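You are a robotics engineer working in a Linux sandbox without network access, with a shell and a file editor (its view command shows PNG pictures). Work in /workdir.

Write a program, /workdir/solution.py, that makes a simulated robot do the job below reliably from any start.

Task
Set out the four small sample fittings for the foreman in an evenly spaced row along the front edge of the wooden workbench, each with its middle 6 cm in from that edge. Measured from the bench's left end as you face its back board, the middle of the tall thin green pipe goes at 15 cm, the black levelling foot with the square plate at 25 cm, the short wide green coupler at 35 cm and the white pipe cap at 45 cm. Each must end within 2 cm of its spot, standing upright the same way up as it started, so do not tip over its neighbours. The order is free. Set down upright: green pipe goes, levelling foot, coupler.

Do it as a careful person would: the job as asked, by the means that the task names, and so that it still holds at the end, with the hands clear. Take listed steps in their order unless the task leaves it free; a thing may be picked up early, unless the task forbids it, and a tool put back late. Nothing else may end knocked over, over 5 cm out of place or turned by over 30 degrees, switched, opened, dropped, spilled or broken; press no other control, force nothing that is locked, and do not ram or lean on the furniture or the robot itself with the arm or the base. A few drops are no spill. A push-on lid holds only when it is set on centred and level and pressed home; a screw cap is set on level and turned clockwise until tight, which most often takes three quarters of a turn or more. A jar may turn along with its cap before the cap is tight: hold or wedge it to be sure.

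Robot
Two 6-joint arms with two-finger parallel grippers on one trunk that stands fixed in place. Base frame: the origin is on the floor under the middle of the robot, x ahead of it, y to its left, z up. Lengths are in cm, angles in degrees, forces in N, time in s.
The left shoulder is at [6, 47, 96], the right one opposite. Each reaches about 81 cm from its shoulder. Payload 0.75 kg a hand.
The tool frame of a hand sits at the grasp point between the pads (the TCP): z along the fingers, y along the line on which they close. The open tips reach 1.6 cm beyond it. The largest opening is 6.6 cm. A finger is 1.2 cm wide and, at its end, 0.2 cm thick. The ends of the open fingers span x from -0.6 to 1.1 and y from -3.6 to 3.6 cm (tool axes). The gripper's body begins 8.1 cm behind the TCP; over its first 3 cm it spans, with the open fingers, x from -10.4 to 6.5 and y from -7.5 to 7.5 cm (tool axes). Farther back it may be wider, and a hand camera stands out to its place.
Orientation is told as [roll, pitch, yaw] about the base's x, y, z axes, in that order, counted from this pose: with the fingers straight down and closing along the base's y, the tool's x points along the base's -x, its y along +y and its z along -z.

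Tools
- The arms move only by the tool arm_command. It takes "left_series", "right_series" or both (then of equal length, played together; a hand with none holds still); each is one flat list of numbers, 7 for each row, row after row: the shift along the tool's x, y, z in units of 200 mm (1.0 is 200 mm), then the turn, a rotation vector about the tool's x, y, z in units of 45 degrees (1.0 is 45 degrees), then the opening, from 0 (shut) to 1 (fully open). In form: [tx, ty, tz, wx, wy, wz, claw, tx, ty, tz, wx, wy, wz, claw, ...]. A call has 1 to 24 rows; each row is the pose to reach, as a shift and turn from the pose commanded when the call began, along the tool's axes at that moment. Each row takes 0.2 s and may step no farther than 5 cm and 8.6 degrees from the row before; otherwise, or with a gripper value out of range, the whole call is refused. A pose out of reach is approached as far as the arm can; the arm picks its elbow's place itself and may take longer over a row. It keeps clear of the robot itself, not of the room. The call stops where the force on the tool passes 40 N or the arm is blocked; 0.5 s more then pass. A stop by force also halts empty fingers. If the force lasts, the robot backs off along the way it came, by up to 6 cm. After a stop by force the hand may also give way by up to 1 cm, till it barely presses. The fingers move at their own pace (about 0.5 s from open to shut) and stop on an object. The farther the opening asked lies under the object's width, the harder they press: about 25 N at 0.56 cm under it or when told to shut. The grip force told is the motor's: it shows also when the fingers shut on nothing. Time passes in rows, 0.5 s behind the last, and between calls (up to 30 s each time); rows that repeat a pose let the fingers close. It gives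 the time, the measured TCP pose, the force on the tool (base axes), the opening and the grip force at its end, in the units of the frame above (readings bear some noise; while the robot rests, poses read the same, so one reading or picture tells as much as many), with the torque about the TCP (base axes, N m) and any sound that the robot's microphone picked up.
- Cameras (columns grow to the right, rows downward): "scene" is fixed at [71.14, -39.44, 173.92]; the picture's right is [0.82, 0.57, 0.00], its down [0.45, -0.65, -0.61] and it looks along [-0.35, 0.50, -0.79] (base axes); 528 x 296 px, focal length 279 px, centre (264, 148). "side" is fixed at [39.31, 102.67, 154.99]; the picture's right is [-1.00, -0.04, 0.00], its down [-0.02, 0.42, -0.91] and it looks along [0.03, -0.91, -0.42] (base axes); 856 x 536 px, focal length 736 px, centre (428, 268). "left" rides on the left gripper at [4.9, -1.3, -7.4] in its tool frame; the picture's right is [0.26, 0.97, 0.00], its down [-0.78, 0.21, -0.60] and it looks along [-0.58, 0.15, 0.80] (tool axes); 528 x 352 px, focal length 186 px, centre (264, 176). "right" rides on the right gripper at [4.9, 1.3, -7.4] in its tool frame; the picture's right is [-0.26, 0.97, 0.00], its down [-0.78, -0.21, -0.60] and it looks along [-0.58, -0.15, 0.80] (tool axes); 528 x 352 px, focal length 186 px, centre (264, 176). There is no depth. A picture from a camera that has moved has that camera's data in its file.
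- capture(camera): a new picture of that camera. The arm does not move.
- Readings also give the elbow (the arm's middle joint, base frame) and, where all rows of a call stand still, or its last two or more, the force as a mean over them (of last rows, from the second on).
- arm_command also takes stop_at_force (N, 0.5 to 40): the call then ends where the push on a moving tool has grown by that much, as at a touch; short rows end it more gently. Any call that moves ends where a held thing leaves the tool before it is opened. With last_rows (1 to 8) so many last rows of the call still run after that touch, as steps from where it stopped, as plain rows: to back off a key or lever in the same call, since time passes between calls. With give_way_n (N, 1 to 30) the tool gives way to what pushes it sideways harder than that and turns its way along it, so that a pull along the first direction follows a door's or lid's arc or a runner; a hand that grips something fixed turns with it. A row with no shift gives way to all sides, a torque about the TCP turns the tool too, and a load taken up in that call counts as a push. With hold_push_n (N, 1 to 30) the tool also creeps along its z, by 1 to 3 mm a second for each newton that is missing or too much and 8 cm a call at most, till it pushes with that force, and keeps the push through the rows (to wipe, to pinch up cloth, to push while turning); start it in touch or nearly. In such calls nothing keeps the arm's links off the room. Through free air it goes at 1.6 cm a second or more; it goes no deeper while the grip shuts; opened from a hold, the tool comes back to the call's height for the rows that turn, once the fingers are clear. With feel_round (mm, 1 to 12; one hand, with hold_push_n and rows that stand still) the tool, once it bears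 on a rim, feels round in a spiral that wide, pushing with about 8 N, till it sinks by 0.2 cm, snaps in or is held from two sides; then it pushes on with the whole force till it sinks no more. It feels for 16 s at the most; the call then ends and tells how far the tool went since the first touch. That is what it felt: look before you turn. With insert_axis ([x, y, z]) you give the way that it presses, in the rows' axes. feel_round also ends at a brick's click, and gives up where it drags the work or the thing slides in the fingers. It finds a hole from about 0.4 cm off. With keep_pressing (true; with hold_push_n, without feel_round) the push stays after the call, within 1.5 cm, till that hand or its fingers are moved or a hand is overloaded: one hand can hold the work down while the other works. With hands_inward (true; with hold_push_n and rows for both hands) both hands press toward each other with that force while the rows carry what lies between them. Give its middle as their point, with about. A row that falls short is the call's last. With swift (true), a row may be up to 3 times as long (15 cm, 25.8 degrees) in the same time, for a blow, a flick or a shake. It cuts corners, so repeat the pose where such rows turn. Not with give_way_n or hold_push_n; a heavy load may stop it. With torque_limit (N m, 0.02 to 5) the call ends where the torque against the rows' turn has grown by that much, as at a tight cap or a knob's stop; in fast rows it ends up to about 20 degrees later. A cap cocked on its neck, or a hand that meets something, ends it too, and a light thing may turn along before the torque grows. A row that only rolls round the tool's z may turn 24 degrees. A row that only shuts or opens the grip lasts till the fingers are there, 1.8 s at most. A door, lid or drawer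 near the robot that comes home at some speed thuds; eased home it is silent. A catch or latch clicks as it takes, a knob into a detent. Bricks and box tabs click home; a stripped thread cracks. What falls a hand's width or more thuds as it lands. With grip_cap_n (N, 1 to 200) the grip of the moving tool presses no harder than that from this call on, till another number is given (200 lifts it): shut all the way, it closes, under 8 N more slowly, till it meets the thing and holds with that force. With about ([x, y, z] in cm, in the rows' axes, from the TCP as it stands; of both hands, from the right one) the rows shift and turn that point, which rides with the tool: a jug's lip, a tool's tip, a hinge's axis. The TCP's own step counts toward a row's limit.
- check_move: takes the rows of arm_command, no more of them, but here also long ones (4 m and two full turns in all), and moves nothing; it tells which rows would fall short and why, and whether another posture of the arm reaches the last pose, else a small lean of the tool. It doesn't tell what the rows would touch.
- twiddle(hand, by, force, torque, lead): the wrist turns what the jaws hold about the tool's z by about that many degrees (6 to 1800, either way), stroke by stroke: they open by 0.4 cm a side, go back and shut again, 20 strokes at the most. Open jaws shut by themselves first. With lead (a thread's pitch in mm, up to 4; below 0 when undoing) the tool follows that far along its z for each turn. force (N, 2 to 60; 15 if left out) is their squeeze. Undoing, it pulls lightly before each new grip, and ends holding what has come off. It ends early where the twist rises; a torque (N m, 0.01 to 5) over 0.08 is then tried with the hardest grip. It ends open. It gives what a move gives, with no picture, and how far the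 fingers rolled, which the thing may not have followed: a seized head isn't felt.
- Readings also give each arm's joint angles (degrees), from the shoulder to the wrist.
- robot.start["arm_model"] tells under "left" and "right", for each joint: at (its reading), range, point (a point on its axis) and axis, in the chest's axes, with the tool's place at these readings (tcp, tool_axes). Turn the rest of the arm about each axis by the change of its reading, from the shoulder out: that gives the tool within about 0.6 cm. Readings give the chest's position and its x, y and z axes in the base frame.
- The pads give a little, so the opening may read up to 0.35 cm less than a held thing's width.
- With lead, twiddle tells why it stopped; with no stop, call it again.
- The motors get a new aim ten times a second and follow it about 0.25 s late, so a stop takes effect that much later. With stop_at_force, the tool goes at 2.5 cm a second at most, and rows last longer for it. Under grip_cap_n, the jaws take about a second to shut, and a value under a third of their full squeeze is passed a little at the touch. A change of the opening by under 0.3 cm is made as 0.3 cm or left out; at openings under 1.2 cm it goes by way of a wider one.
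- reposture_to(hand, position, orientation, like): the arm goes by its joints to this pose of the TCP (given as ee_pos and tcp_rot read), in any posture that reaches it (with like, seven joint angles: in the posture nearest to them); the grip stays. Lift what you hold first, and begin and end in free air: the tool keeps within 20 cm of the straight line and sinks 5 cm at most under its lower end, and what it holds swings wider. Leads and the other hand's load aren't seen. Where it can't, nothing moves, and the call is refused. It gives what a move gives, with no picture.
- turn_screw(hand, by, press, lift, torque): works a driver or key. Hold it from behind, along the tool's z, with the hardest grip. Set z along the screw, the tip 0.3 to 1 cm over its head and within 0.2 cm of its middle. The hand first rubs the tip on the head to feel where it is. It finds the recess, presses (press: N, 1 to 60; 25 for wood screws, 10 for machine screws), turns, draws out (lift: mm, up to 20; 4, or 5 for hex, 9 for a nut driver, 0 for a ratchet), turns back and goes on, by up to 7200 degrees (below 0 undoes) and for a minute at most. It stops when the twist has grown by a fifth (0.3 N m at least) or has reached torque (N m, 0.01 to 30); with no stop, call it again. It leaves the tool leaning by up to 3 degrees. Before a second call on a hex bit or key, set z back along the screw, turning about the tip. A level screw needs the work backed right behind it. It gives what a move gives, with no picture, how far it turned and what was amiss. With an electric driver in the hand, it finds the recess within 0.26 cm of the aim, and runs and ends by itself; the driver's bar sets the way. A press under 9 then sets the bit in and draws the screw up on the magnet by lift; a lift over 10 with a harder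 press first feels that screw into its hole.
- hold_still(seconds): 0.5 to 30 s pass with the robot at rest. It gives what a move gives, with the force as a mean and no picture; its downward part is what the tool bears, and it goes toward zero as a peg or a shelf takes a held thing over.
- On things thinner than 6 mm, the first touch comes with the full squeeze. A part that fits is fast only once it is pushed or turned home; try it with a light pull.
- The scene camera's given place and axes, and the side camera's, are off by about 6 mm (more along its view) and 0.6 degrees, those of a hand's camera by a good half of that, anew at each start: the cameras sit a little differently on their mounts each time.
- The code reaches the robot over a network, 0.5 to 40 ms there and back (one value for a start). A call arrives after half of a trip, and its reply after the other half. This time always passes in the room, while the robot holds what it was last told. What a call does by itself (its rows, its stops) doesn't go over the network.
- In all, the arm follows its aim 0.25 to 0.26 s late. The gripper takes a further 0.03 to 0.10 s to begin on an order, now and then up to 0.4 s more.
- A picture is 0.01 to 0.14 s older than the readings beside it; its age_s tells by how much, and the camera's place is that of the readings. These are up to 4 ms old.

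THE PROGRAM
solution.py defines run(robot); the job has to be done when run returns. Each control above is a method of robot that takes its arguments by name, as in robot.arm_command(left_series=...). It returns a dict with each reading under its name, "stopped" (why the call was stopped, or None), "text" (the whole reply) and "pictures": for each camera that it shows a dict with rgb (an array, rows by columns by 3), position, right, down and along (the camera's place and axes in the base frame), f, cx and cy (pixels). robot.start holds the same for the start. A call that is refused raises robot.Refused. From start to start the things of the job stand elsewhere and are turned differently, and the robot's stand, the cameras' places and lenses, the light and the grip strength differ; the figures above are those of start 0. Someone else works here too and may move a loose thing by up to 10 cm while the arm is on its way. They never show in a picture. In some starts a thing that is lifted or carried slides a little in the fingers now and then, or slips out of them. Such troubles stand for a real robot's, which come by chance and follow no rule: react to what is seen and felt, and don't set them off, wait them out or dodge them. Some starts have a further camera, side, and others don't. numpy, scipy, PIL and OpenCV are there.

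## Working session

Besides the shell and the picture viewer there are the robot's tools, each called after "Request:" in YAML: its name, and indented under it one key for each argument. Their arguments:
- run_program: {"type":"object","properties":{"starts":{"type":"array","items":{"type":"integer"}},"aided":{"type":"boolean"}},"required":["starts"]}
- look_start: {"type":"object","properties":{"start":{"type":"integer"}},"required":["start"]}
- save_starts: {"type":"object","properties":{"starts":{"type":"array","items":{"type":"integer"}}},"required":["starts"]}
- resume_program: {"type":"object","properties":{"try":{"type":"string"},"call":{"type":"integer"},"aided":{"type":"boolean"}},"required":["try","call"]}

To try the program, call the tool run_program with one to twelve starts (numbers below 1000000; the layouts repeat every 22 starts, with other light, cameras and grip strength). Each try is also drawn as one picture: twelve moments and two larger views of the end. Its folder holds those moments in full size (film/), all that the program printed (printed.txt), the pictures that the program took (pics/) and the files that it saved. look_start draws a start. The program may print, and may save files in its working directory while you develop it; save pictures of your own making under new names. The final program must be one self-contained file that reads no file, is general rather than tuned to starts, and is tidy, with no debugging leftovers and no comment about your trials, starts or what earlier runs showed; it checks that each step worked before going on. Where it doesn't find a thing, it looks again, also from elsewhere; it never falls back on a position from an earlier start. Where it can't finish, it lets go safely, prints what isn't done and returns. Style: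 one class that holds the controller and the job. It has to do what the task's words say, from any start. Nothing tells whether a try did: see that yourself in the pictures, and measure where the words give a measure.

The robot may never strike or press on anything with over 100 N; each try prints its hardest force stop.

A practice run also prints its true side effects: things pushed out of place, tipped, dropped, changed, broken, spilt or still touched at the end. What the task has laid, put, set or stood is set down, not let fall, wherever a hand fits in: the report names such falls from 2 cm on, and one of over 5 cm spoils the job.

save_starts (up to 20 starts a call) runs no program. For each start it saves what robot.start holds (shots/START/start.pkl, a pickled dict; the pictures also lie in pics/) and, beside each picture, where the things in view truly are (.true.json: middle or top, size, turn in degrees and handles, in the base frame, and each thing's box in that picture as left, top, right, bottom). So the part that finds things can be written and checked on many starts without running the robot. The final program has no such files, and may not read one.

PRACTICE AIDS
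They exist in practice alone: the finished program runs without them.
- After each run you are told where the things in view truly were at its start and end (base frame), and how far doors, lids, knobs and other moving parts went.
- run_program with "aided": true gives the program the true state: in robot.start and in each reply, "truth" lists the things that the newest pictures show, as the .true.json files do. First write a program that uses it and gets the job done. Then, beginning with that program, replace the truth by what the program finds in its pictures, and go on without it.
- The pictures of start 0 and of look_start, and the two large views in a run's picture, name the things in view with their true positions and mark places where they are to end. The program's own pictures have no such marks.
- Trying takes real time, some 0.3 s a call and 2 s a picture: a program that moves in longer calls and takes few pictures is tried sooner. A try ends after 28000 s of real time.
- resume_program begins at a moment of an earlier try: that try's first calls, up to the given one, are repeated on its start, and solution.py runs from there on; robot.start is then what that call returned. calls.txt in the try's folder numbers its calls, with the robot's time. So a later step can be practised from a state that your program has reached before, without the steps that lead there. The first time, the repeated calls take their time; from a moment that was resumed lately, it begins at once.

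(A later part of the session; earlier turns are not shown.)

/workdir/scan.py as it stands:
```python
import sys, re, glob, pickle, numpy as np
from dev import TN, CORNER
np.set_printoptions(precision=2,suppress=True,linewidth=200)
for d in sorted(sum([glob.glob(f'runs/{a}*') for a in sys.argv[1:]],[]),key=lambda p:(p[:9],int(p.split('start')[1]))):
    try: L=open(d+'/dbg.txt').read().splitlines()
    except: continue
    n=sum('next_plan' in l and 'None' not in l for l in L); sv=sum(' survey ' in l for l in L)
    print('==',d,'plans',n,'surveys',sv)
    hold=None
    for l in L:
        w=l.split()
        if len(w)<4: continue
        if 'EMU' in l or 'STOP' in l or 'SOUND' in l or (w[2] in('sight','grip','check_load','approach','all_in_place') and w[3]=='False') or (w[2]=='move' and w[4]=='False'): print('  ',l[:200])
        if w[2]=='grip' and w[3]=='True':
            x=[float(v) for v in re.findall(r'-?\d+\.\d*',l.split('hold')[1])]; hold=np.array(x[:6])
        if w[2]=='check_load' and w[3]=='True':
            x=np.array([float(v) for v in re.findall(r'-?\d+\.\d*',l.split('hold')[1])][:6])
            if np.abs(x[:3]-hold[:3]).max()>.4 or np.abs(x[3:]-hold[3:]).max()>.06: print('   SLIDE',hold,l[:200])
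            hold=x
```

Request:
run_program:
  starts: [2212,2213,2214,2215,2216,2217,2218,2219,2220,2221,2210,2200]

```text
start 2212: the program ran to its end; ended at 257 s after 198 calls; force stops 0; side effects: none; picture: runs/014_start2212/film.png
truly, at the start (base frame, cm): pipe stub middle [60.2, 16.8, 94.5], turned 39.0 degrees; framing bench top top [78.0, -95.0, 90.0], turned -90.0 degrees; levelling foot middle [55.4, -9.1, 93.7], turned 88.0 degrees; pipe coupler middle [46.9, -23.3, 92.1], turned 87.0 degrees; pipe cap middle [45.0, -15.7, 91.8], turned 4.0 degrees; drill driver chuck middle [66.9, -34.0, 111.7], turned to -0.0 degrees (shut 0.0, open 360.0); moisture meter power button middle [67.2, -11.3, 93.5], slid to -0.0 (shut 0.0, open 0.4)
truly, at the end (base frame, cm): pipe stub middle [41.1, 9.7, 94.5], turned 22.0 degrees; framing bench top top [78.0, -95.0, 90.0], turned -90.0 degrees; levelling foot middle [41.3, 0.5, 93.7], turned 104.0 degrees; pipe coupler middle [41.2, -9.7, 92.1], turned 164.0 degrees; pipe cap middle [41.5, -19.8, 91.8], turned 19.0 degrees
truly, parts that move: drill driver chuck turns from 0 (shut) to 360 (open) degrees: -0 at the start, -0 to -0 on the way, -0 at the end; moisture meter power button slides from 0 (shut) to 4 (open) mm: -0 at the start, -0 to -0 on the way, -0 at the end; laser distance meter clear button slides from 0 (shut) to 4 (open) mm: -0 at the start, -0 to -0 on the way, -0 at the end; laser distance meter measure button slides from 0 (shut) to 4 (open) mm: -0 at the start, -0 to -0 on the way, -0 at the end; laser level switch turns from 0 (shut) to 50 (open) degrees: -0 at the start, -0 to -0 on the way, -0 at the end; drill driver trigger slides from 0 (shut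) to 8 (open) mm: -0 at the start, -0 to -0 on the way, -0 at the end; drill driver battery latch turns from 0 (shut) to 50 (open) degrees: 0 at the start, 0 to 0 on the way, 0 at the end; spare battery latch turns from 0 (shut) to 50 (open) degrees: -0 at the start, -0 to -0 on the way, -0 at the end
Done: the green pipe is 0.3 cm from its spot.
Done: the levelling foot is 0.5 cm from its spot.
Done: the green coupler is 0.3 cm from its spot.
Done: the pipe cap is 0.5 cm from its spot.

start 2213: the program ran to its end; ended at 252 s after 191 calls; force stops 0; side effects: none; picture: runs/014_start2213/film.png
truly, at the start (base frame, cm): pipe stub middle [56.4, 10.5, 94.5], turned -93.0 degrees; levelling foot middle [58.1, -8.2, 93.7], turned 72.0 degrees; pipe coupler middle [54.1, -38.0, 92.1], turned 157.0 degrees; pipe cap middle [48.2, -23.4, 91.8], turned 171.0 degrees; moisture meter power button middle [67.2, -21.3, 93.5], slid to -0.0 (shut 0.0, open 0.4); drill driver chuck middle [66.9, -44.0, 111.7], turned to -0.0 degrees (shut 0.0, open 360.0); moisture meter middle [69.6, -20.9, 91.5], turned -80.0 degrees; laser distance meter clear button middle [66.2, -8.6, 93.3], slid to -0.0 (shut 0.0, open 0.4); drill driver trigger middle [72.4, -42.0, 106.6], slid to -0.0 (shut 0.0, open 0.8); laser distance meter measure button middle [69.2, -8.9, 93.3], slid to -0.0 (shut 0.0, open 0.4); drill driver battery latch middle [69.1, -43.1, 93.8], turned to 0.0 degrees (shut 0.0, open 50.0); laser distance meter middle [70.0, -9.0, 91.4], turned -96.0 degrees; drill driver direction switch middle [74.5, -41.8, 108.5], slid to 0.0 (shut 0.0, open 1.2)
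truly, at the end (base frame, cm): pipe stub middle [41.2, -0.2, 94.5], turned -111.0 degrees; levelling foot middle [41.0, -9.9, 93.7], turned 83.0 degrees; pipe coupler middle [41.1, -19.6, 92.1], turned -161.0 degrees; pipe cap middle [41.3, -29.7, 91.8], turned 168.0 degrees
truly, parts that move: moisture meter power button slides from 0 (shut) to 4 (open) mm: -0 at the start, -0 to -0 on the way, -0 at the end; drill driver chuck turns from 0 (shut) to 360 (open) degrees: -0 at the start, -0 to -0 on the way, -0 at the end; laser distance meter clear button slides from 0 (shut) to 4 (open) mm: -0 at the start, -0 to -0 on the way, -0 at the end; drill driver trigger slides from 0 (shut) to 8 (open) mm: -0 at the start, -0 to -0 on the way, -0 at the end; laser distance meter measure button slides from 0 (shut) to 4 (open) mm: -0 at the start, -0 to -0 on the way, -0 at the end; drill driver battery latch turns from 0 (shut) to 50 (open) degrees: 0 at the start, 0 to 0 on the way, 0 at the end; drill driver direction switch slides from 0 (shut) to 12 (open) mm: 0 at the start, 0 to 0 on the way, 0 at the end; laser level switch turns from 0 (shut) to 50 (open) degrees: -0 at the start, -0 to -0 on the way, -0 at the end
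Done: the green pipe is 0.3 cm from its spot.
Done: the levelling foot is 0.0 cm from its spot.
Done: the green coupler is 0.2 cm from its spot.
Done: the pipe cap is 0.3 cm from its spot.

start 2214: the program ran to its end; ended at 263 s after 201 calls; force stops 0; side effects: none; picture: runs/014_start2214/film.png
truly, at the start (base frame, cm): pipe stub middle [61.7, 14.3, 94.5], turned -100.0 degrees; framing bench top top [83.0, -90.0, 90.0], turned -90.0 degrees; levelling foot middle [48.8, 0.4, 93.7], turned 103.0 degrees; pipe coupler middle [51.9, -26.1, 92.1], turned -165.0 degrees; pipe cap middle [55.1, -7.9, 91.8], turned -18.0 degrees
truly, at the end (base frame, cm): pipe stub middle [46.2, 14.8, 94.5], turned -107.0 degrees; framing bench top top [83.0, -90.0, 90.0], turned -90.0 degrees; levelling foot middle [46.0, 4.8, 93.7], turned 104.0 degrees; pipe coupler middle [45.8, -4.9, 92.1], turned -146.0 degrees; pipe cap middle [46.2, -15.0, 91.8], turned -52.0 degrees
truly, parts that move: laser distance meter clear button slides from 0 (shut) to 4 (open) mm: -0 at the start, -0 to -0 on the way, -0 at the end; laser distance meter measure button slides from 0 (shut) to 4 (open) mm: -0 at the start, -0 to -0 on the way, -0 at the end; moisture meter power button slides from 0 (shut) to 4 (open) mm: -0 at the start, -0 to -0 on the way, -0 at the end; drill driver chuck turns from 0 (shut) to 360 (open) degrees: -0 at the start, -0 to -0 on the way, -0 at the end; drill driver trigger slides from 0 (shut) to 8 (open) mm: -0 at the start, -0 to -0 on the way, -0 at the end; drill driver battery latch turns from 0 (shut) to 50 (open) degrees: 0 at the start, 0 to 0 on the way, 0 at the end; drill driver direction switch slides from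 0 (shut) to 12 (open) mm: 0 at the start, 0 to 0 on the way, 0 at the end; left screw slides from 0 (shut) to 31 (open) mm: 0 at the start, 0 to 0 on the way, 0 at the end
Done: the green pipe is 0.2 cm from its spot.
Done: the levelling foot is 0.3 cm from its spot.
Done: the green coupler is 0.2 cm from its spot.
Done: the pipe cap is 0.2 cm from its spot.

start 2215: the program ran to its end; ended at 295 s after 217 calls; force stops 0; side effects: none; picture: runs/014_start2215/film.png
truly, at the start (base frame, cm): pipe stub middle [50.7, 8.4, 94.5], turned 97.0 degrees; levelling foot middle [50.1, -3.1, 93.7], turned -68.0 degrees; pipe coupler middle [52.4, -26.3, 92.1], turned -137.0 degrees; pipe cap middle [56.6, -13.7, 91.8], turned 119.0 degrees; drill driver chuck middle [71.9, -29.0, 111.7], turned to -0.0 degrees (shut 0.0, open 360.0); moisture meter power button middle [72.2, -6.3, 93.5], slid to -0.0 (shut 0.0, open 0.4)
truly, at the end (base frame, cm): pipe stub middle [46.4, 14.7, 94.5], turned 99.0 degrees; framing bench top top [83.0, -90.0, 90.0], turned -90.0 degrees; levelling foot middle [46.3, 5.4, 93.7], turned -60.0 degrees; pipe coupler middle [45.9, -4.8, 92.1], turned -104.0 degrees; pipe cap middle [46.2, -14.7, 91.8], turned 124.0 degrees
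truly, parts that move: drill driver chuck turns from 0 (shut) to 360 (open) degrees: -0 at the start, -0 to -0 on the way, -0 at the end; moisture meter power button slides from 0 (shut) to 4 (open) mm: -0 at the start, -0 to -0 on the way, -0 at the end; laser distance meter clear button slides from 0 (shut) to 4 (open) mm: -0 at the start, -0 to -0 on the way, -0 at the end; laser distance meter measure button slides from 0 (shut) to 4 (open) mm: -0 at the start, -0 to -0 on the way, -0 at the end; drill driver trigger slides from 0 (shut) to 8 (open) mm: -0 at the start, -0 to -0 on the way, -0 at the end; drill driver battery latch turns from 0 (shut) to 50 (open) degrees: 0 at the start, 0 to 0 on the way, 0 at the end; drill driver direction switch slides from 0 (shut) to 12 (open) mm: 0 at the start, 0 to 0 on the way, 0 at the end; left screw slides from 0 (shut) to 31 (open) mm: 0 at the start, 0 to 0 on the way, 0 at the end
Done: the green pipe is 0.5 cm from its spot.
Done: the levelling foot is 0.4 cm from its spot.
Done: the green coupler is 0.2 cm from its spot.
Done: the pipe cap is 0.3 cm from its spot.

start 2216: the program ran to its end; ended at 252 s after 194 calls; force stops 0; side effects: none; picture: runs/014_start2216/film.png
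truly, at the start (base frame, cm): pipe stub middle [56.7, 8.7, 94.5], turned 122.0 degrees; framing bench top top [78.0, -105.0, 90.0], turned -90.0 degrees; levelling foot middle [57.4, -8.1, 93.7], turned 138.0 degrees; pipe coupler middle [60.1, -34.3, 92.1], turned 116.0 degrees; pipe cap middle [55.0, -23.5, 91.8], turned 27.0 degrees; drill driver chuck middle [66.9, -44.0, 111.7], turned to -0.0 degrees (shut 0.0, open 360.0); drill driver trigger middle [72.4, -42.0, 106.6], slid to -0.0 (shut 0.0, open 0.8); moisture meter power button middle [67.2, -21.3, 93.5], slid to -0.0 (shut 0.0, open 0.4); drill driver battery latch middle [69.1, -43.1, 93.8], turned to 0.0 degrees (shut 0.0, open 50.0); drill driver direction switch middle [74.5, -41.8, 108.5], slid to 0.0 (shut 0.0, open 1.2); drill driver middle [75.8, -40.7, 104.9], turned 110.0 degrees; moisture meter middle [69.6, -20.9, 91.5], turned -80.0 degrees
truly, at the end (base frame, cm): pipe stub middle [41.2, -0.2, 94.5], turned 104.0 degrees; framing bench top top [78.0, -105.0, 90.0], turned -90.0 degrees; levelling foot middle [41.1, -10.1, 93.7], turned 151.0 degrees; pipe coupler middle [41.0, -19.7, 92.1], turned 159.0 degrees; pipe cap middle [41.1, -29.9, 91.8], turned 29.0 degrees
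truly, parts that move: drill driver chuck turns from 0 (shut) to 360 (open) degrees: -0 at the start, -0 to -0 on the way, -0 at the end; drill driver trigger slides from 0 (shut) to 8 (open) mm: -0 at the start, -0 to -0 on the way, -0 at the end; moisture meter power button slides from 0 (shut) to 4 (open) mm: -0 at the start, -0 to -0 on the way, -0 at the end; drill driver battery latch turns from 0 (shut) to 50 (open) degrees: 0 at the start, 0 to 0 on the way, 0 at the end; drill driver direction switch slides from 0 (shut) to 12 (open) mm: 0 at the start, 0 to 0 on the way, 0 at the end; laser distance meter clear button slides from 0 (shut) to 4 (open) mm: -0 at the start, -0 to -0 on the way, -0 at the end; laser distance meter measure button slides from 0 (shut) to 4 (open) mm: -0 at the start, -0 to -0 on the way, -0 at the end; laser level switch turns from 0 (shut) to 50 (open) degrees: -0 at the start, -0 to -0 on the way, -0 at the end
Done: the green pipe is 0.3 cm from its spot.
Done: the levelling foot is 0.1 cm from its spot.
Done: the green coupler is 0.2 cm from its spot.
Done: the pipe cap is 0.2 cm from its spot.

start 2217: the program ran to its end; ended at 240 s after 192 calls; force stops 0; side effects: none; picture: runs/014_start2217/film.png
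truly, at the start (base frame, cm): pipe stub middle [39.5, 5.8, 94.5], turned 60.0 degrees; levelling foot middle [39.0, -17.1, 93.7], turned -179.0 degrees; pipe coupler middle [35.9, -33.0, 92.1], turned 8.0 degrees; pipe cap middle [53.1, -28.2, 91.8], turned -99.0 degrees; drill driver chuck middle [61.9, -44.0, 111.7], turned to -0.0 degrees (shut 0.0, open 360.0); moisture meter power button middle [62.2, -21.3, 93.5], slid to -0.0 (shut 0.0, open 0.4); drill driver trigger middle [67.4, -42.0, 106.6], slid to -0.0 (shut 0.0, open 0.8); moisture meter middle [64.6, -20.9, 91.5], turned -80.0 degrees; laser distance meter clear button middle [61.2, -8.6, 93.3], slid to -0.0 (shut 0.0, open 0.4); drill driver direction switch middle [69.5, -41.8, 108.5], slid to 0.0 (shut 0.0, open 1.2); drill driver battery latch middle [64.1, -43.1, 93.8], turned to 0.0 degrees (shut 0.0, open 50.0); drill driver middle [70.8, -40.7, 104.9], turned 110.0 degrees; laser distance meter measure button middle [64.2, -8.9, 93.3], slid to -0.0 (shut 0.0, open 0.4); laser distance meter middle [65.0, -9.0, 91.4], turned -96.0 degrees
truly, at the end (base frame, cm): pipe stub middle [36.2, -0.2, 94.5], turned 54.0 degrees; levelling foot middle [36.3, -9.8, 93.7], turned -171.0 degrees; pipe coupler middle [36.1, -19.6, 92.1], turned 20.0 degrees; pipe cap middle [36.1, -30.0, 91.8], turned -91.0 degrees
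truly, parts that move: drill driver chuck turns from 0 (shut) to 360 (open) degrees: -0 at the start, -0 to -0 on the way, -0 at the end; moisture meter power button slides from 0 (shut) to 4 (open) mm: -0 at the start, -0 to -0 on the way, -0 at the end; drill driver trigger slides from 0 (shut) to 8 (open) mm: -0 at the start, -0 to -0 on the way, -0 at the end; laser distance meter clear button slides from 0 (shut) to 4 (open) mm: -0 at the start, -0 to -0 on the way, -0 at the end; drill driver direction switch slides from 0 (shut) to 12 (open) mm: 0 at the start, 0 to 0 on the way, 0 at the end; drill driver battery latch turns from 0 (shut) to 50 (open) degrees: 0 at the start, 0 to 0 on the way, 0 at the end; laser distance meter measure button slides from 0 (shut) to 4 (open) mm: -0 at the start, -0 to -0 on the way, -0 at the end; laser level switch turns from 0 (shut) to 50 (open) degrees: -0 at the start, -0 to -0 on the way, -0 at the end
Done: the green pipe is 0.3 cm from its spot.
Done: the levelling foot is 0.3 cm from its spot.
Done: the green coupler is 0.4 cm from its spot.
Done: the pipe cap is 0.1 cm from its spot.

start 2218: the program ran to its end; ended at 246 s after 192 calls; force stops 0; side effects: none; picture: runs/014_start2218/film.png
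truly, at the start (base frame, cm): pipe stub middle [60.1, 11.3, 94.5], turned 36.0 degrees; levelling foot middle [49.8, -11.4, 93.7], turned -47.0 degrees; pipe coupler middle [44.6, -38.6, 92.1], turned -162.0 degrees; pipe cap middle [52.2, -23.6, 91.8], turned 107.0 degrees; moisture meter power button middle [67.2, -21.3, 93.5], slid to -0.0 (shut 0.0, open 0.4)
truly, at the end (base frame, cm): pipe stub middle [41.4, -0.3, 94.5], turned 16.0 degrees; levelling foot middle [41.4, -9.9, 93.7], turned -39.0 degrees; pipe coupler middle [41.1, -19.6, 92.1], turned -137.0 degrees; pipe cap middle [41.1, -30.1, 91.8], turned 106.0 degrees
truly, parts that move: moisture meter power button slides from 0 (shut) to 4 (open) mm: -0 at the start, -0 to -0 on the way, -0 at the end; drill driver chuck turns from 0 (shut) to 360 (open) degrees: -0 at the start, -0 to -0 on the way, -0 at the end; laser distance meter clear button slides from 0 (shut) to 4 (open) mm: -0 at the start, -0 to -0 on the way, -0 at the end; laser distance meter measure button slides from 0 (shut) to 4 (open) mm: -0 at the start, -0 to -0 on the way, -0 at the end; laser level switch turns from 0 (shut) to 50 (open) degrees: -0 at the start, -0 to -0 on the way, -0 at the end; drill driver trigger slides from 0 (shut) to 8 (open) mm: -0 at the start, -0 to -0 on the way, -0 at the end; drill driver direction switch slides from 0 (shut) to 12 (open) mm: 0 at the start, 0 to 0 on the way, 0 at the end; drill driver battery latch turns from 0 (shut) to 50 (open) degrees: 0 at the start, 0 to 0 on the way, 0 at the end
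Done: the green pipe is 0.5 cm from its spot.
Done: the levelling foot is 0.4 cm from its spot.
Done: the green coupler is 0.4 cm from its spot.
Done: the pipe cap is 0.2 cm from its spot.

start 2219: the program ran to its end; ended at 239 s after 193 calls; force stops 0; side effects: none; picture: runs/014_start2219/film.png
truly, at the start (base frame, cm): pipe stub middle [37.3, -15.3, 94.5], turned -54.0 degrees; levelling foot middle [44.0, -22.5, 93.7], turned 141.0 degrees; pipe coupler middle [44.7, -43.8, 92.1], turned -25.0 degrees; pipe cap middle [41.1, -32.1, 91.8], turned -20.0 degrees; drill driver chuck middle [61.9, -49.0, 111.7], turned to -0.0 degrees (shut 0.0, open 360.0); drill driver trigger middle [67.4, -47.0, 106.6], slid to -0.0 (shut 0.0, open 0.8); drill driver direction switch middle [69.5, -46.8, 108.5], slid to 0.0 (shut 0.0, open 1.2); drill driver battery latch middle [64.1, -48.1, 93.8], turned to 0.0 degrees (shut 0.0, open 50.0); drill driver middle [70.8, -45.7, 104.9], turned 110.0 degrees; moisture meter power button middle [62.2, -26.3, 93.5], slid to -0.0 (shut 0.0, open 0.4); battery pack middle [70.0, -46.0, 92.6], turned 110.0 degrees; moisture meter middle [64.6, -25.9, 91.5], turned -80.0 degrees; left screw middle [64.5, -70.0, 98.1], slid to 0.0 (shut 0.0, open 3.1)
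truly, at the end (base frame, cm): pipe stub middle [36.2, -4.9, 94.5], turned -26.0 degrees; levelling foot middle [36.2, -15.0, 93.7], turned 155.0 degrees; pipe coupler middle [36.0, -24.9, 92.1], turned 30.0 degrees; pipe cap middle [36.3, -34.8, 91.8], turned -22.0 degrees
truly, parts that move: drill driver chuck turns from 0 (shut) to 360 (open) degrees: -0 at the start, -0 to -0 on the way, -0 at the end; drill driver trigger slides from 0 (shut) to 8 (open) mm: -0 at the start, -0 to -0 on the way, -0 at the end; drill driver direction switch slides from 0 (shut) to 12 (open) mm: 0 at the start, 0 to 0 on the way, 0 at the end; drill driver battery latch turns from 0 (shut) to 50 (open) degrees: 0 at the start, 0 to 0 on the way, 0 at the end; moisture meter power button slides from 0 (shut) to 4 (open) mm: -0 at the start, -0 to -0 on the way, -0 at the end; left screw slides from 0 (shut) to 31 (open) mm: 0 at the start, 0 to 0 on the way, 0 at the end; laser distance meter clear button slides from 0 (shut) to 4 (open) mm: -0 at the start, -0 to -0 on the way, -0 at the end; laser distance meter measure button slides from 0 (shut) to 4 (open) mm: -0 at the start, -0 to -0 on the way, -0 at the end
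Done: the green pipe is 0.2 cm from its spot.
Done: the levelling foot is 0.2 cm from its spot.
Done: the green coupler is 0.1 cm from its spot.
Done: the pipe cap is 0.4 cm from its spot.

start 2220: the program ran to its end; ended at 245 s after 191 calls; force stops 0; side effects: none; picture: runs/014_start2220/film.png
truly, at the start (base frame, cm): pipe stub middle [37.6, 8.8, 94.5], turned -24.0 degrees; framing bench top top [73.0, -105.0, 90.0], turned -90.0 degrees; levelling foot middle [47.5, -12.8, 93.7], turned 172.0 degrees; pipe coupler middle [46.7, -38.6, 92.1], turned -149.0 degrees; pipe cap middle [50.2, -23.3, 91.8], turned 129.0 degrees; drill driver chuck middle [61.9, -44.0, 111.7], turned to -0.0 degrees (shut 0.0, open 360.0); drill driver trigger middle [67.4, -42.0, 106.6], slid to -0.0 (shut 0.0, open 0.8); moisture meter power button middle [62.2, -21.3, 93.5], slid to -0.0 (shut 0.0, open 0.4); drill driver direction switch middle [69.4, -41.9, 108.5], slid to 0.0 (shut 0.0, open 1.2); drill driver battery latch middle [64.1, -43.1, 93.8], turned to 0.0 degrees (shut 0.0, open 50.0); drill driver middle [70.8, -40.7, 104.9], turned 110.0 degrees; moisture meter middle [64.6, -20.9, 91.5], turned -80.0 degrees
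truly, at the end (base frame, cm): pipe stub middle [36.3, -0.6, 94.5], turned -31.0 degrees; framing bench top top [73.0, -105.0, 90.0], turned -90.0 degrees; levelling foot middle [36.3, -9.7, 93.7], turned -176.0 degrees; pipe coupler middle [35.9, -19.6, 92.1], turned -116.0 degrees; pipe cap middle [36.1, -29.6, 91.8], turned 130.0 degrees
truly, parts that move: drill driver chuck turns from 0 (shut) to 360 (open) degrees: -0 at the start, -0 to -0 on the way, -0 at the end; drill driver trigger slides from 0 (shut) to 8 (open) mm: -0 at the start, -0 to -0 on the way, -0 at the end; moisture meter power button slides from 0 (shut) to 4 (open) mm: -0 at the start, -0 to -0 on the way, -0 at the end; drill driver direction switch slides from 0 (shut) to 12 (open) mm: 0 at the start, 0 to 0 on the way, 0 at the end; drill driver battery latch turns from 0 (shut) to 50 (open) degrees: 0 at the start, 0 to 0 on the way, 0 at the end; laser distance meter clear button slides from 0 (shut) to 4 (open) mm: -0 at the start, -0 to -0 on the way, -0 at the end; laser distance meter measure button slides from 0 (shut) to 4 (open) mm: -0 at the start, -0 to -0 on the way, -0 at the end; laser level switch turns from 0 (shut) to 50 (open) degrees: -0 at the start, -0 to -0 on the way, -0 at the end
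Done: the green pipe is 0.7 cm from its spot.
Done: the levelling foot is 0.4 cm from its spot.
Done: the green coupler is 0.3 cm from its spot.
Done: the pipe cap is 0.3 cm from its spot.

start 2221: the program ran to its end; ended at 252 s after 191 calls; force stops 0; side effects: none; picture: runs/014_start2221/film.png
truly, at the start (base frame, cm): pipe stub middle [57.5, 7.9, 94.5], turned 35.0 degrees; levelling foot middle [47.4, -14.4, 93.7], turned -52.0 degrees; pipe coupler middle [59.1, -38.7, 92.1], turned -71.0 degrees; pipe cap middle [48.9, -25.8, 91.8], turned -134.0 degrees; drill driver chuck middle [66.9, -49.0, 111.7], turned to -0.0 degrees (shut 0.0, open 360.0); drill driver trigger middle [72.4, -47.0, 106.6], slid to -0.0 (shut 0.0, open 0.8); drill driver battery latch middle [69.1, -48.1, 93.8], turned to 0.0 degrees (shut 0.0, open 50.0); drill driver direction switch middle [74.4, -46.9, 108.5], slid to 0.0 (shut 0.0, open 1.2); drill driver middle [75.8, -45.7, 104.9], turned 110.0 degrees; moisture meter power button middle [67.2, -26.3, 93.5], slid to -0.0 (shut 0.0, open 0.4); moisture meter middle [69.6, -25.9, 91.5], turned -80.0 degrees; battery pack middle [75.0, -46.0, 92.6], turned 110.0 degrees; laser distance meter clear button middle [66.2, -13.6, 93.3], slid to -0.0 (shut 0.0, open 0.4)
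truly, at the end (base frame, cm): pipe stub middle [41.3, -5.5, 94.5], turned 16.0 degrees; levelling foot middle [41.3, -14.7, 93.7], turned -48.0 degrees; pipe coupler middle [41.1, -24.8, 92.1], turned -26.0 degrees; pipe cap middle [41.1, -34.7, 91.8], turned -141.0 degrees
truly, parts that move: drill driver chuck turns from 0 (shut) to 360 (open) degrees: -0 at the start, -0 to -0 on the way, -0 at the end; drill driver trigger slides from 0 (shut) to 8 (open) mm: -0 at the start, -0 to -0 on the way, -0 at the end; drill driver battery latch turns from 0 (shut) to 50 (open) degrees: 0 at the start, 0 to 0 on the way, 0 at the end; drill driver direction switch slides from 0 (shut) to 12 (open) mm: 0 at the start, 0 to 0 on the way, 0 at the end; moisture meter power button slides from 0 (shut) to 4 (open) mm: -0 at the start, -0 to -0 on the way, -0 at the end; laser distance meter clear button slides from 0 (shut) to 4 (open) mm: -0 at the start, -0 to -0 on the way, -0 at the end; laser distance meter measure button slides from 0 (shut) to 4 (open) mm: -0 at the start, -0 to -0 on the way, -0 at the end; laser level switch turns from 0 (shut) to 50 (open) degrees: -0 at the start, -0 to -0 on the way, -0 at the end
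Done: the green pipe is 0.6 cm from its spot.
Done: the levelling foot is 0.4 cm from its spot.
Done: the green coupler is 0.1 cm from its spot.
Done: the pipe cap is 0.2 cm from its spot.

start 2210: the program ran to its end; ended at 256 s after 191 calls; force stops 0; side effects: none; picture: runs/014_start2210/film.png
truly, at the start (base frame, cm): pipe stub middle [60.5, 5.6, 94.5], turned 65.0 degrees; levelling foot middle [52.8, 1.4, 93.7], turned -101.0 degrees; pipe coupler middle [49.0, -27.4, 92.1], turned 3.0 degrees; pipe cap middle [55.7, -20.3, 91.8], turned 35.0 degrees; moisture meter power button middle [67.2, -21.3, 93.5], slid to -0.0 (shut 0.0, open 0.4); laser distance meter clear button middle [66.2, -8.6, 93.3], slid to -0.0 (shut 0.0, open 0.4); moisture meter middle [69.6, -20.9, 91.5], turned -80.0 degrees; laser distance meter measure button middle [69.2, -8.9, 93.3], slid to -0.0 (shut 0.0, open 0.4); drill driver trigger middle [72.4, -42.0, 106.6], slid to -0.0 (shut 0.0, open 0.8); laser distance meter middle [70.0, -9.0, 91.4], turned -96.0 degrees; drill driver battery latch middle [69.1, -43.1, 93.8], turned to 0.0 degrees (shut 0.0, open 50.0); drill driver direction switch middle [74.5, -41.8, 108.5], slid to 0.0 (shut 0.0, open 1.2); drill driver middle [75.8, -40.7, 104.9], turned 110.0 degrees
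truly, at the end (base frame, cm): pipe stub middle [41.2, -0.2, 94.5], turned 46.0 degrees; levelling foot middle [41.2, -10.3, 93.7], turned -116.0 degrees; pipe coupler middle [40.9, -19.8, 92.1], turned 15.0 degrees; pipe cap middle [41.2, -29.5, 91.8], turned 34.0 degrees
truly, parts that move: moisture meter power button slides from 0 (shut) to 4 (open) mm: -0 at the start, -0 to -0 on the way, -0 at the end; laser distance meter clear button slides from 0 (shut) to 4 (open) mm: -0 at the start, -0 to -0 on the way, -0 at the end; laser distance meter measure button slides from 0 (shut) to 4 (open) mm: -0 at the start, -0 to -0 on the way, -0 at the end; drill driver trigger slides from 0 (shut) to 8 (open) mm: -0 at the start, -0 to -0 on the way, -0 at the end; drill driver battery latch turns from 0 (shut) to 50 (open) degrees: 0 at the start, 0 to 0 on the way, 0 at the end; drill driver direction switch slides from 0 (shut) to 12 (open) mm: 0 at the start, 0 to 0 on the way, 0 at the end; laser level switch turns from 0 (shut) to 50 (open) degrees: -0 at the start, -0 to -0 on the way, -0 at the end; spare battery latch turns from 0 (shut) to 50 (open) degrees: -0 at the start, -0 to -0 on the way, -0 at the end
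Done: the green pipe is 0.3 cm from its spot.
Done: the levelling foot is 0.5 cm from its spot.
Done: the green coupler is 0.0 cm from its spot.
Done: the pipe cap is 0.3 cm from its spot.

start 2200: the program ran to its end; ended at 261 s after 203 calls; force stops 0; side effects: none; picture: runs/014_start2200/film.png
truly, at the start (base frame, cm): pipe stub middle [63.4, 17.6, 94.5], turned -90.0 degrees; levelling foot middle [48.4, -2.9, 93.7], turned -127.0 degrees; pipe coupler middle [59.0, -19.0, 92.1], turned 10.0 degrees; pipe cap middle [48.1, -12.4, 91.8], turned 57.0 degrees
truly, at the end (base frame, cm): pipe stub middle [46.5, 14.7, 94.5], turned -100.0 degrees; framing bench top top [83.0, -90.0, 90.0], turned -90.0 degrees; levelling foot middle [46.2, 5.2, 93.7], turned -121.0 degrees; pipe coupler middle [46.0, -4.9, 92.1], turned 33.0 degrees; pipe cap middle [46.1, -14.7, 91.8], turned 57.0 degrees
truly, parts that move: laser distance meter clear button slides from 0 (shut) to 4 (open) mm: -0 at the start, -0 to -0 on the way, -0 at the end; laser distance meter measure button slides from 0 (shut) to 4 (open) mm: -0 at the start, -0 to -0 on the way, -0 at the end; laser level switch turns from 0 (shut) to 50 (open) degrees: -0 at the start, -0 to -0 on the way, -0 at the end; moisture meter power button slides from 0 (shut) to 4 (open) mm: -0 at the start, -0 to -0 on the way, -0 at the end; drill driver chuck turns from 0 (shut) to 360 (open) degrees: -0 at the start, -0 to -0 on the way, -0 at the end; drill driver trigger slides from 0 (shut) to 8 (open) mm: -0 at the start, -0 to -0 on the way, -0 at the end; drill driver battery latch turns from 0 (shut) to 50 (open) degrees: 0 at the start, 0 to 0 on the way, 0 at the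 end; spare battery latch turns from 0 (shut) to 50 (open) degrees: -0 at the start, -0 to -0 on the way, -0 at the end
Done: the green pipe is 0.5 cm from its spot.
Done: the levelling foot is 0.4 cm from its spot.
Done: the green coupler is 0.1 cm from its spot.
Done: the pipe cap is 0.2 cm from its spot.
```

```bash
cd /workdir && ls && cat build.sh && python3 scan.py 014 2>&1 | tail -60
```

```text
__pycache__
build.sh
colst.py
dev.py
err.py
fing.py
fing2.py
gview.py
jl.py
jl2.py
lag.py
lay.py
mont.py
moved.py
moved2.py
ortho.py
pics
runs
scan.py
shots
solution.py
src
start0
sub.py
survey.py
tcrop.py
tfalse.py
thold.py
thold2.py
thover.py
tplan.py
tsearch.py
tsearch2.py
tsight.py
tsight2.py
tsight3.py
tstain.py
ttrace.py
tv.py
tv2.py
tv3.py
tv4.py
tv5.py
v
#!/bin/bash
cd /workdir
cat src/a_vision.py src/b_arm.py src/c_ctrl.py src/d_see.py src/e_job.py > solution.py
if [ "$1" != final ]; then cat src/x_debug.py >> solution.py; echo "MODE = '$1'" >> solution.py; fi
python3 -m py_compile solution.py
== runs/014_start2200 plans 4 surveys 2
== runs/014_start2210 plans 4 surveys 2
== runs/014_start2212 plans 4 surveys 2
== runs/014_start2213 plans 4 surveys 2
== runs/014_start2214 plans 4 surveys 2
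== runs/014_start2215 plans 4 surveys 2
== runs/014_start2216 plans 4 surveys 2
== runs/014_start2217 plans 4 surveys 2
== runs/014_start2218 plans 4 surveys 2
== runs/014_start2219 plans 4 surveys 2
== runs/014_start2220 plans 4 surveys 2
== runs/014_start2221 plans 4 surveys 2
```

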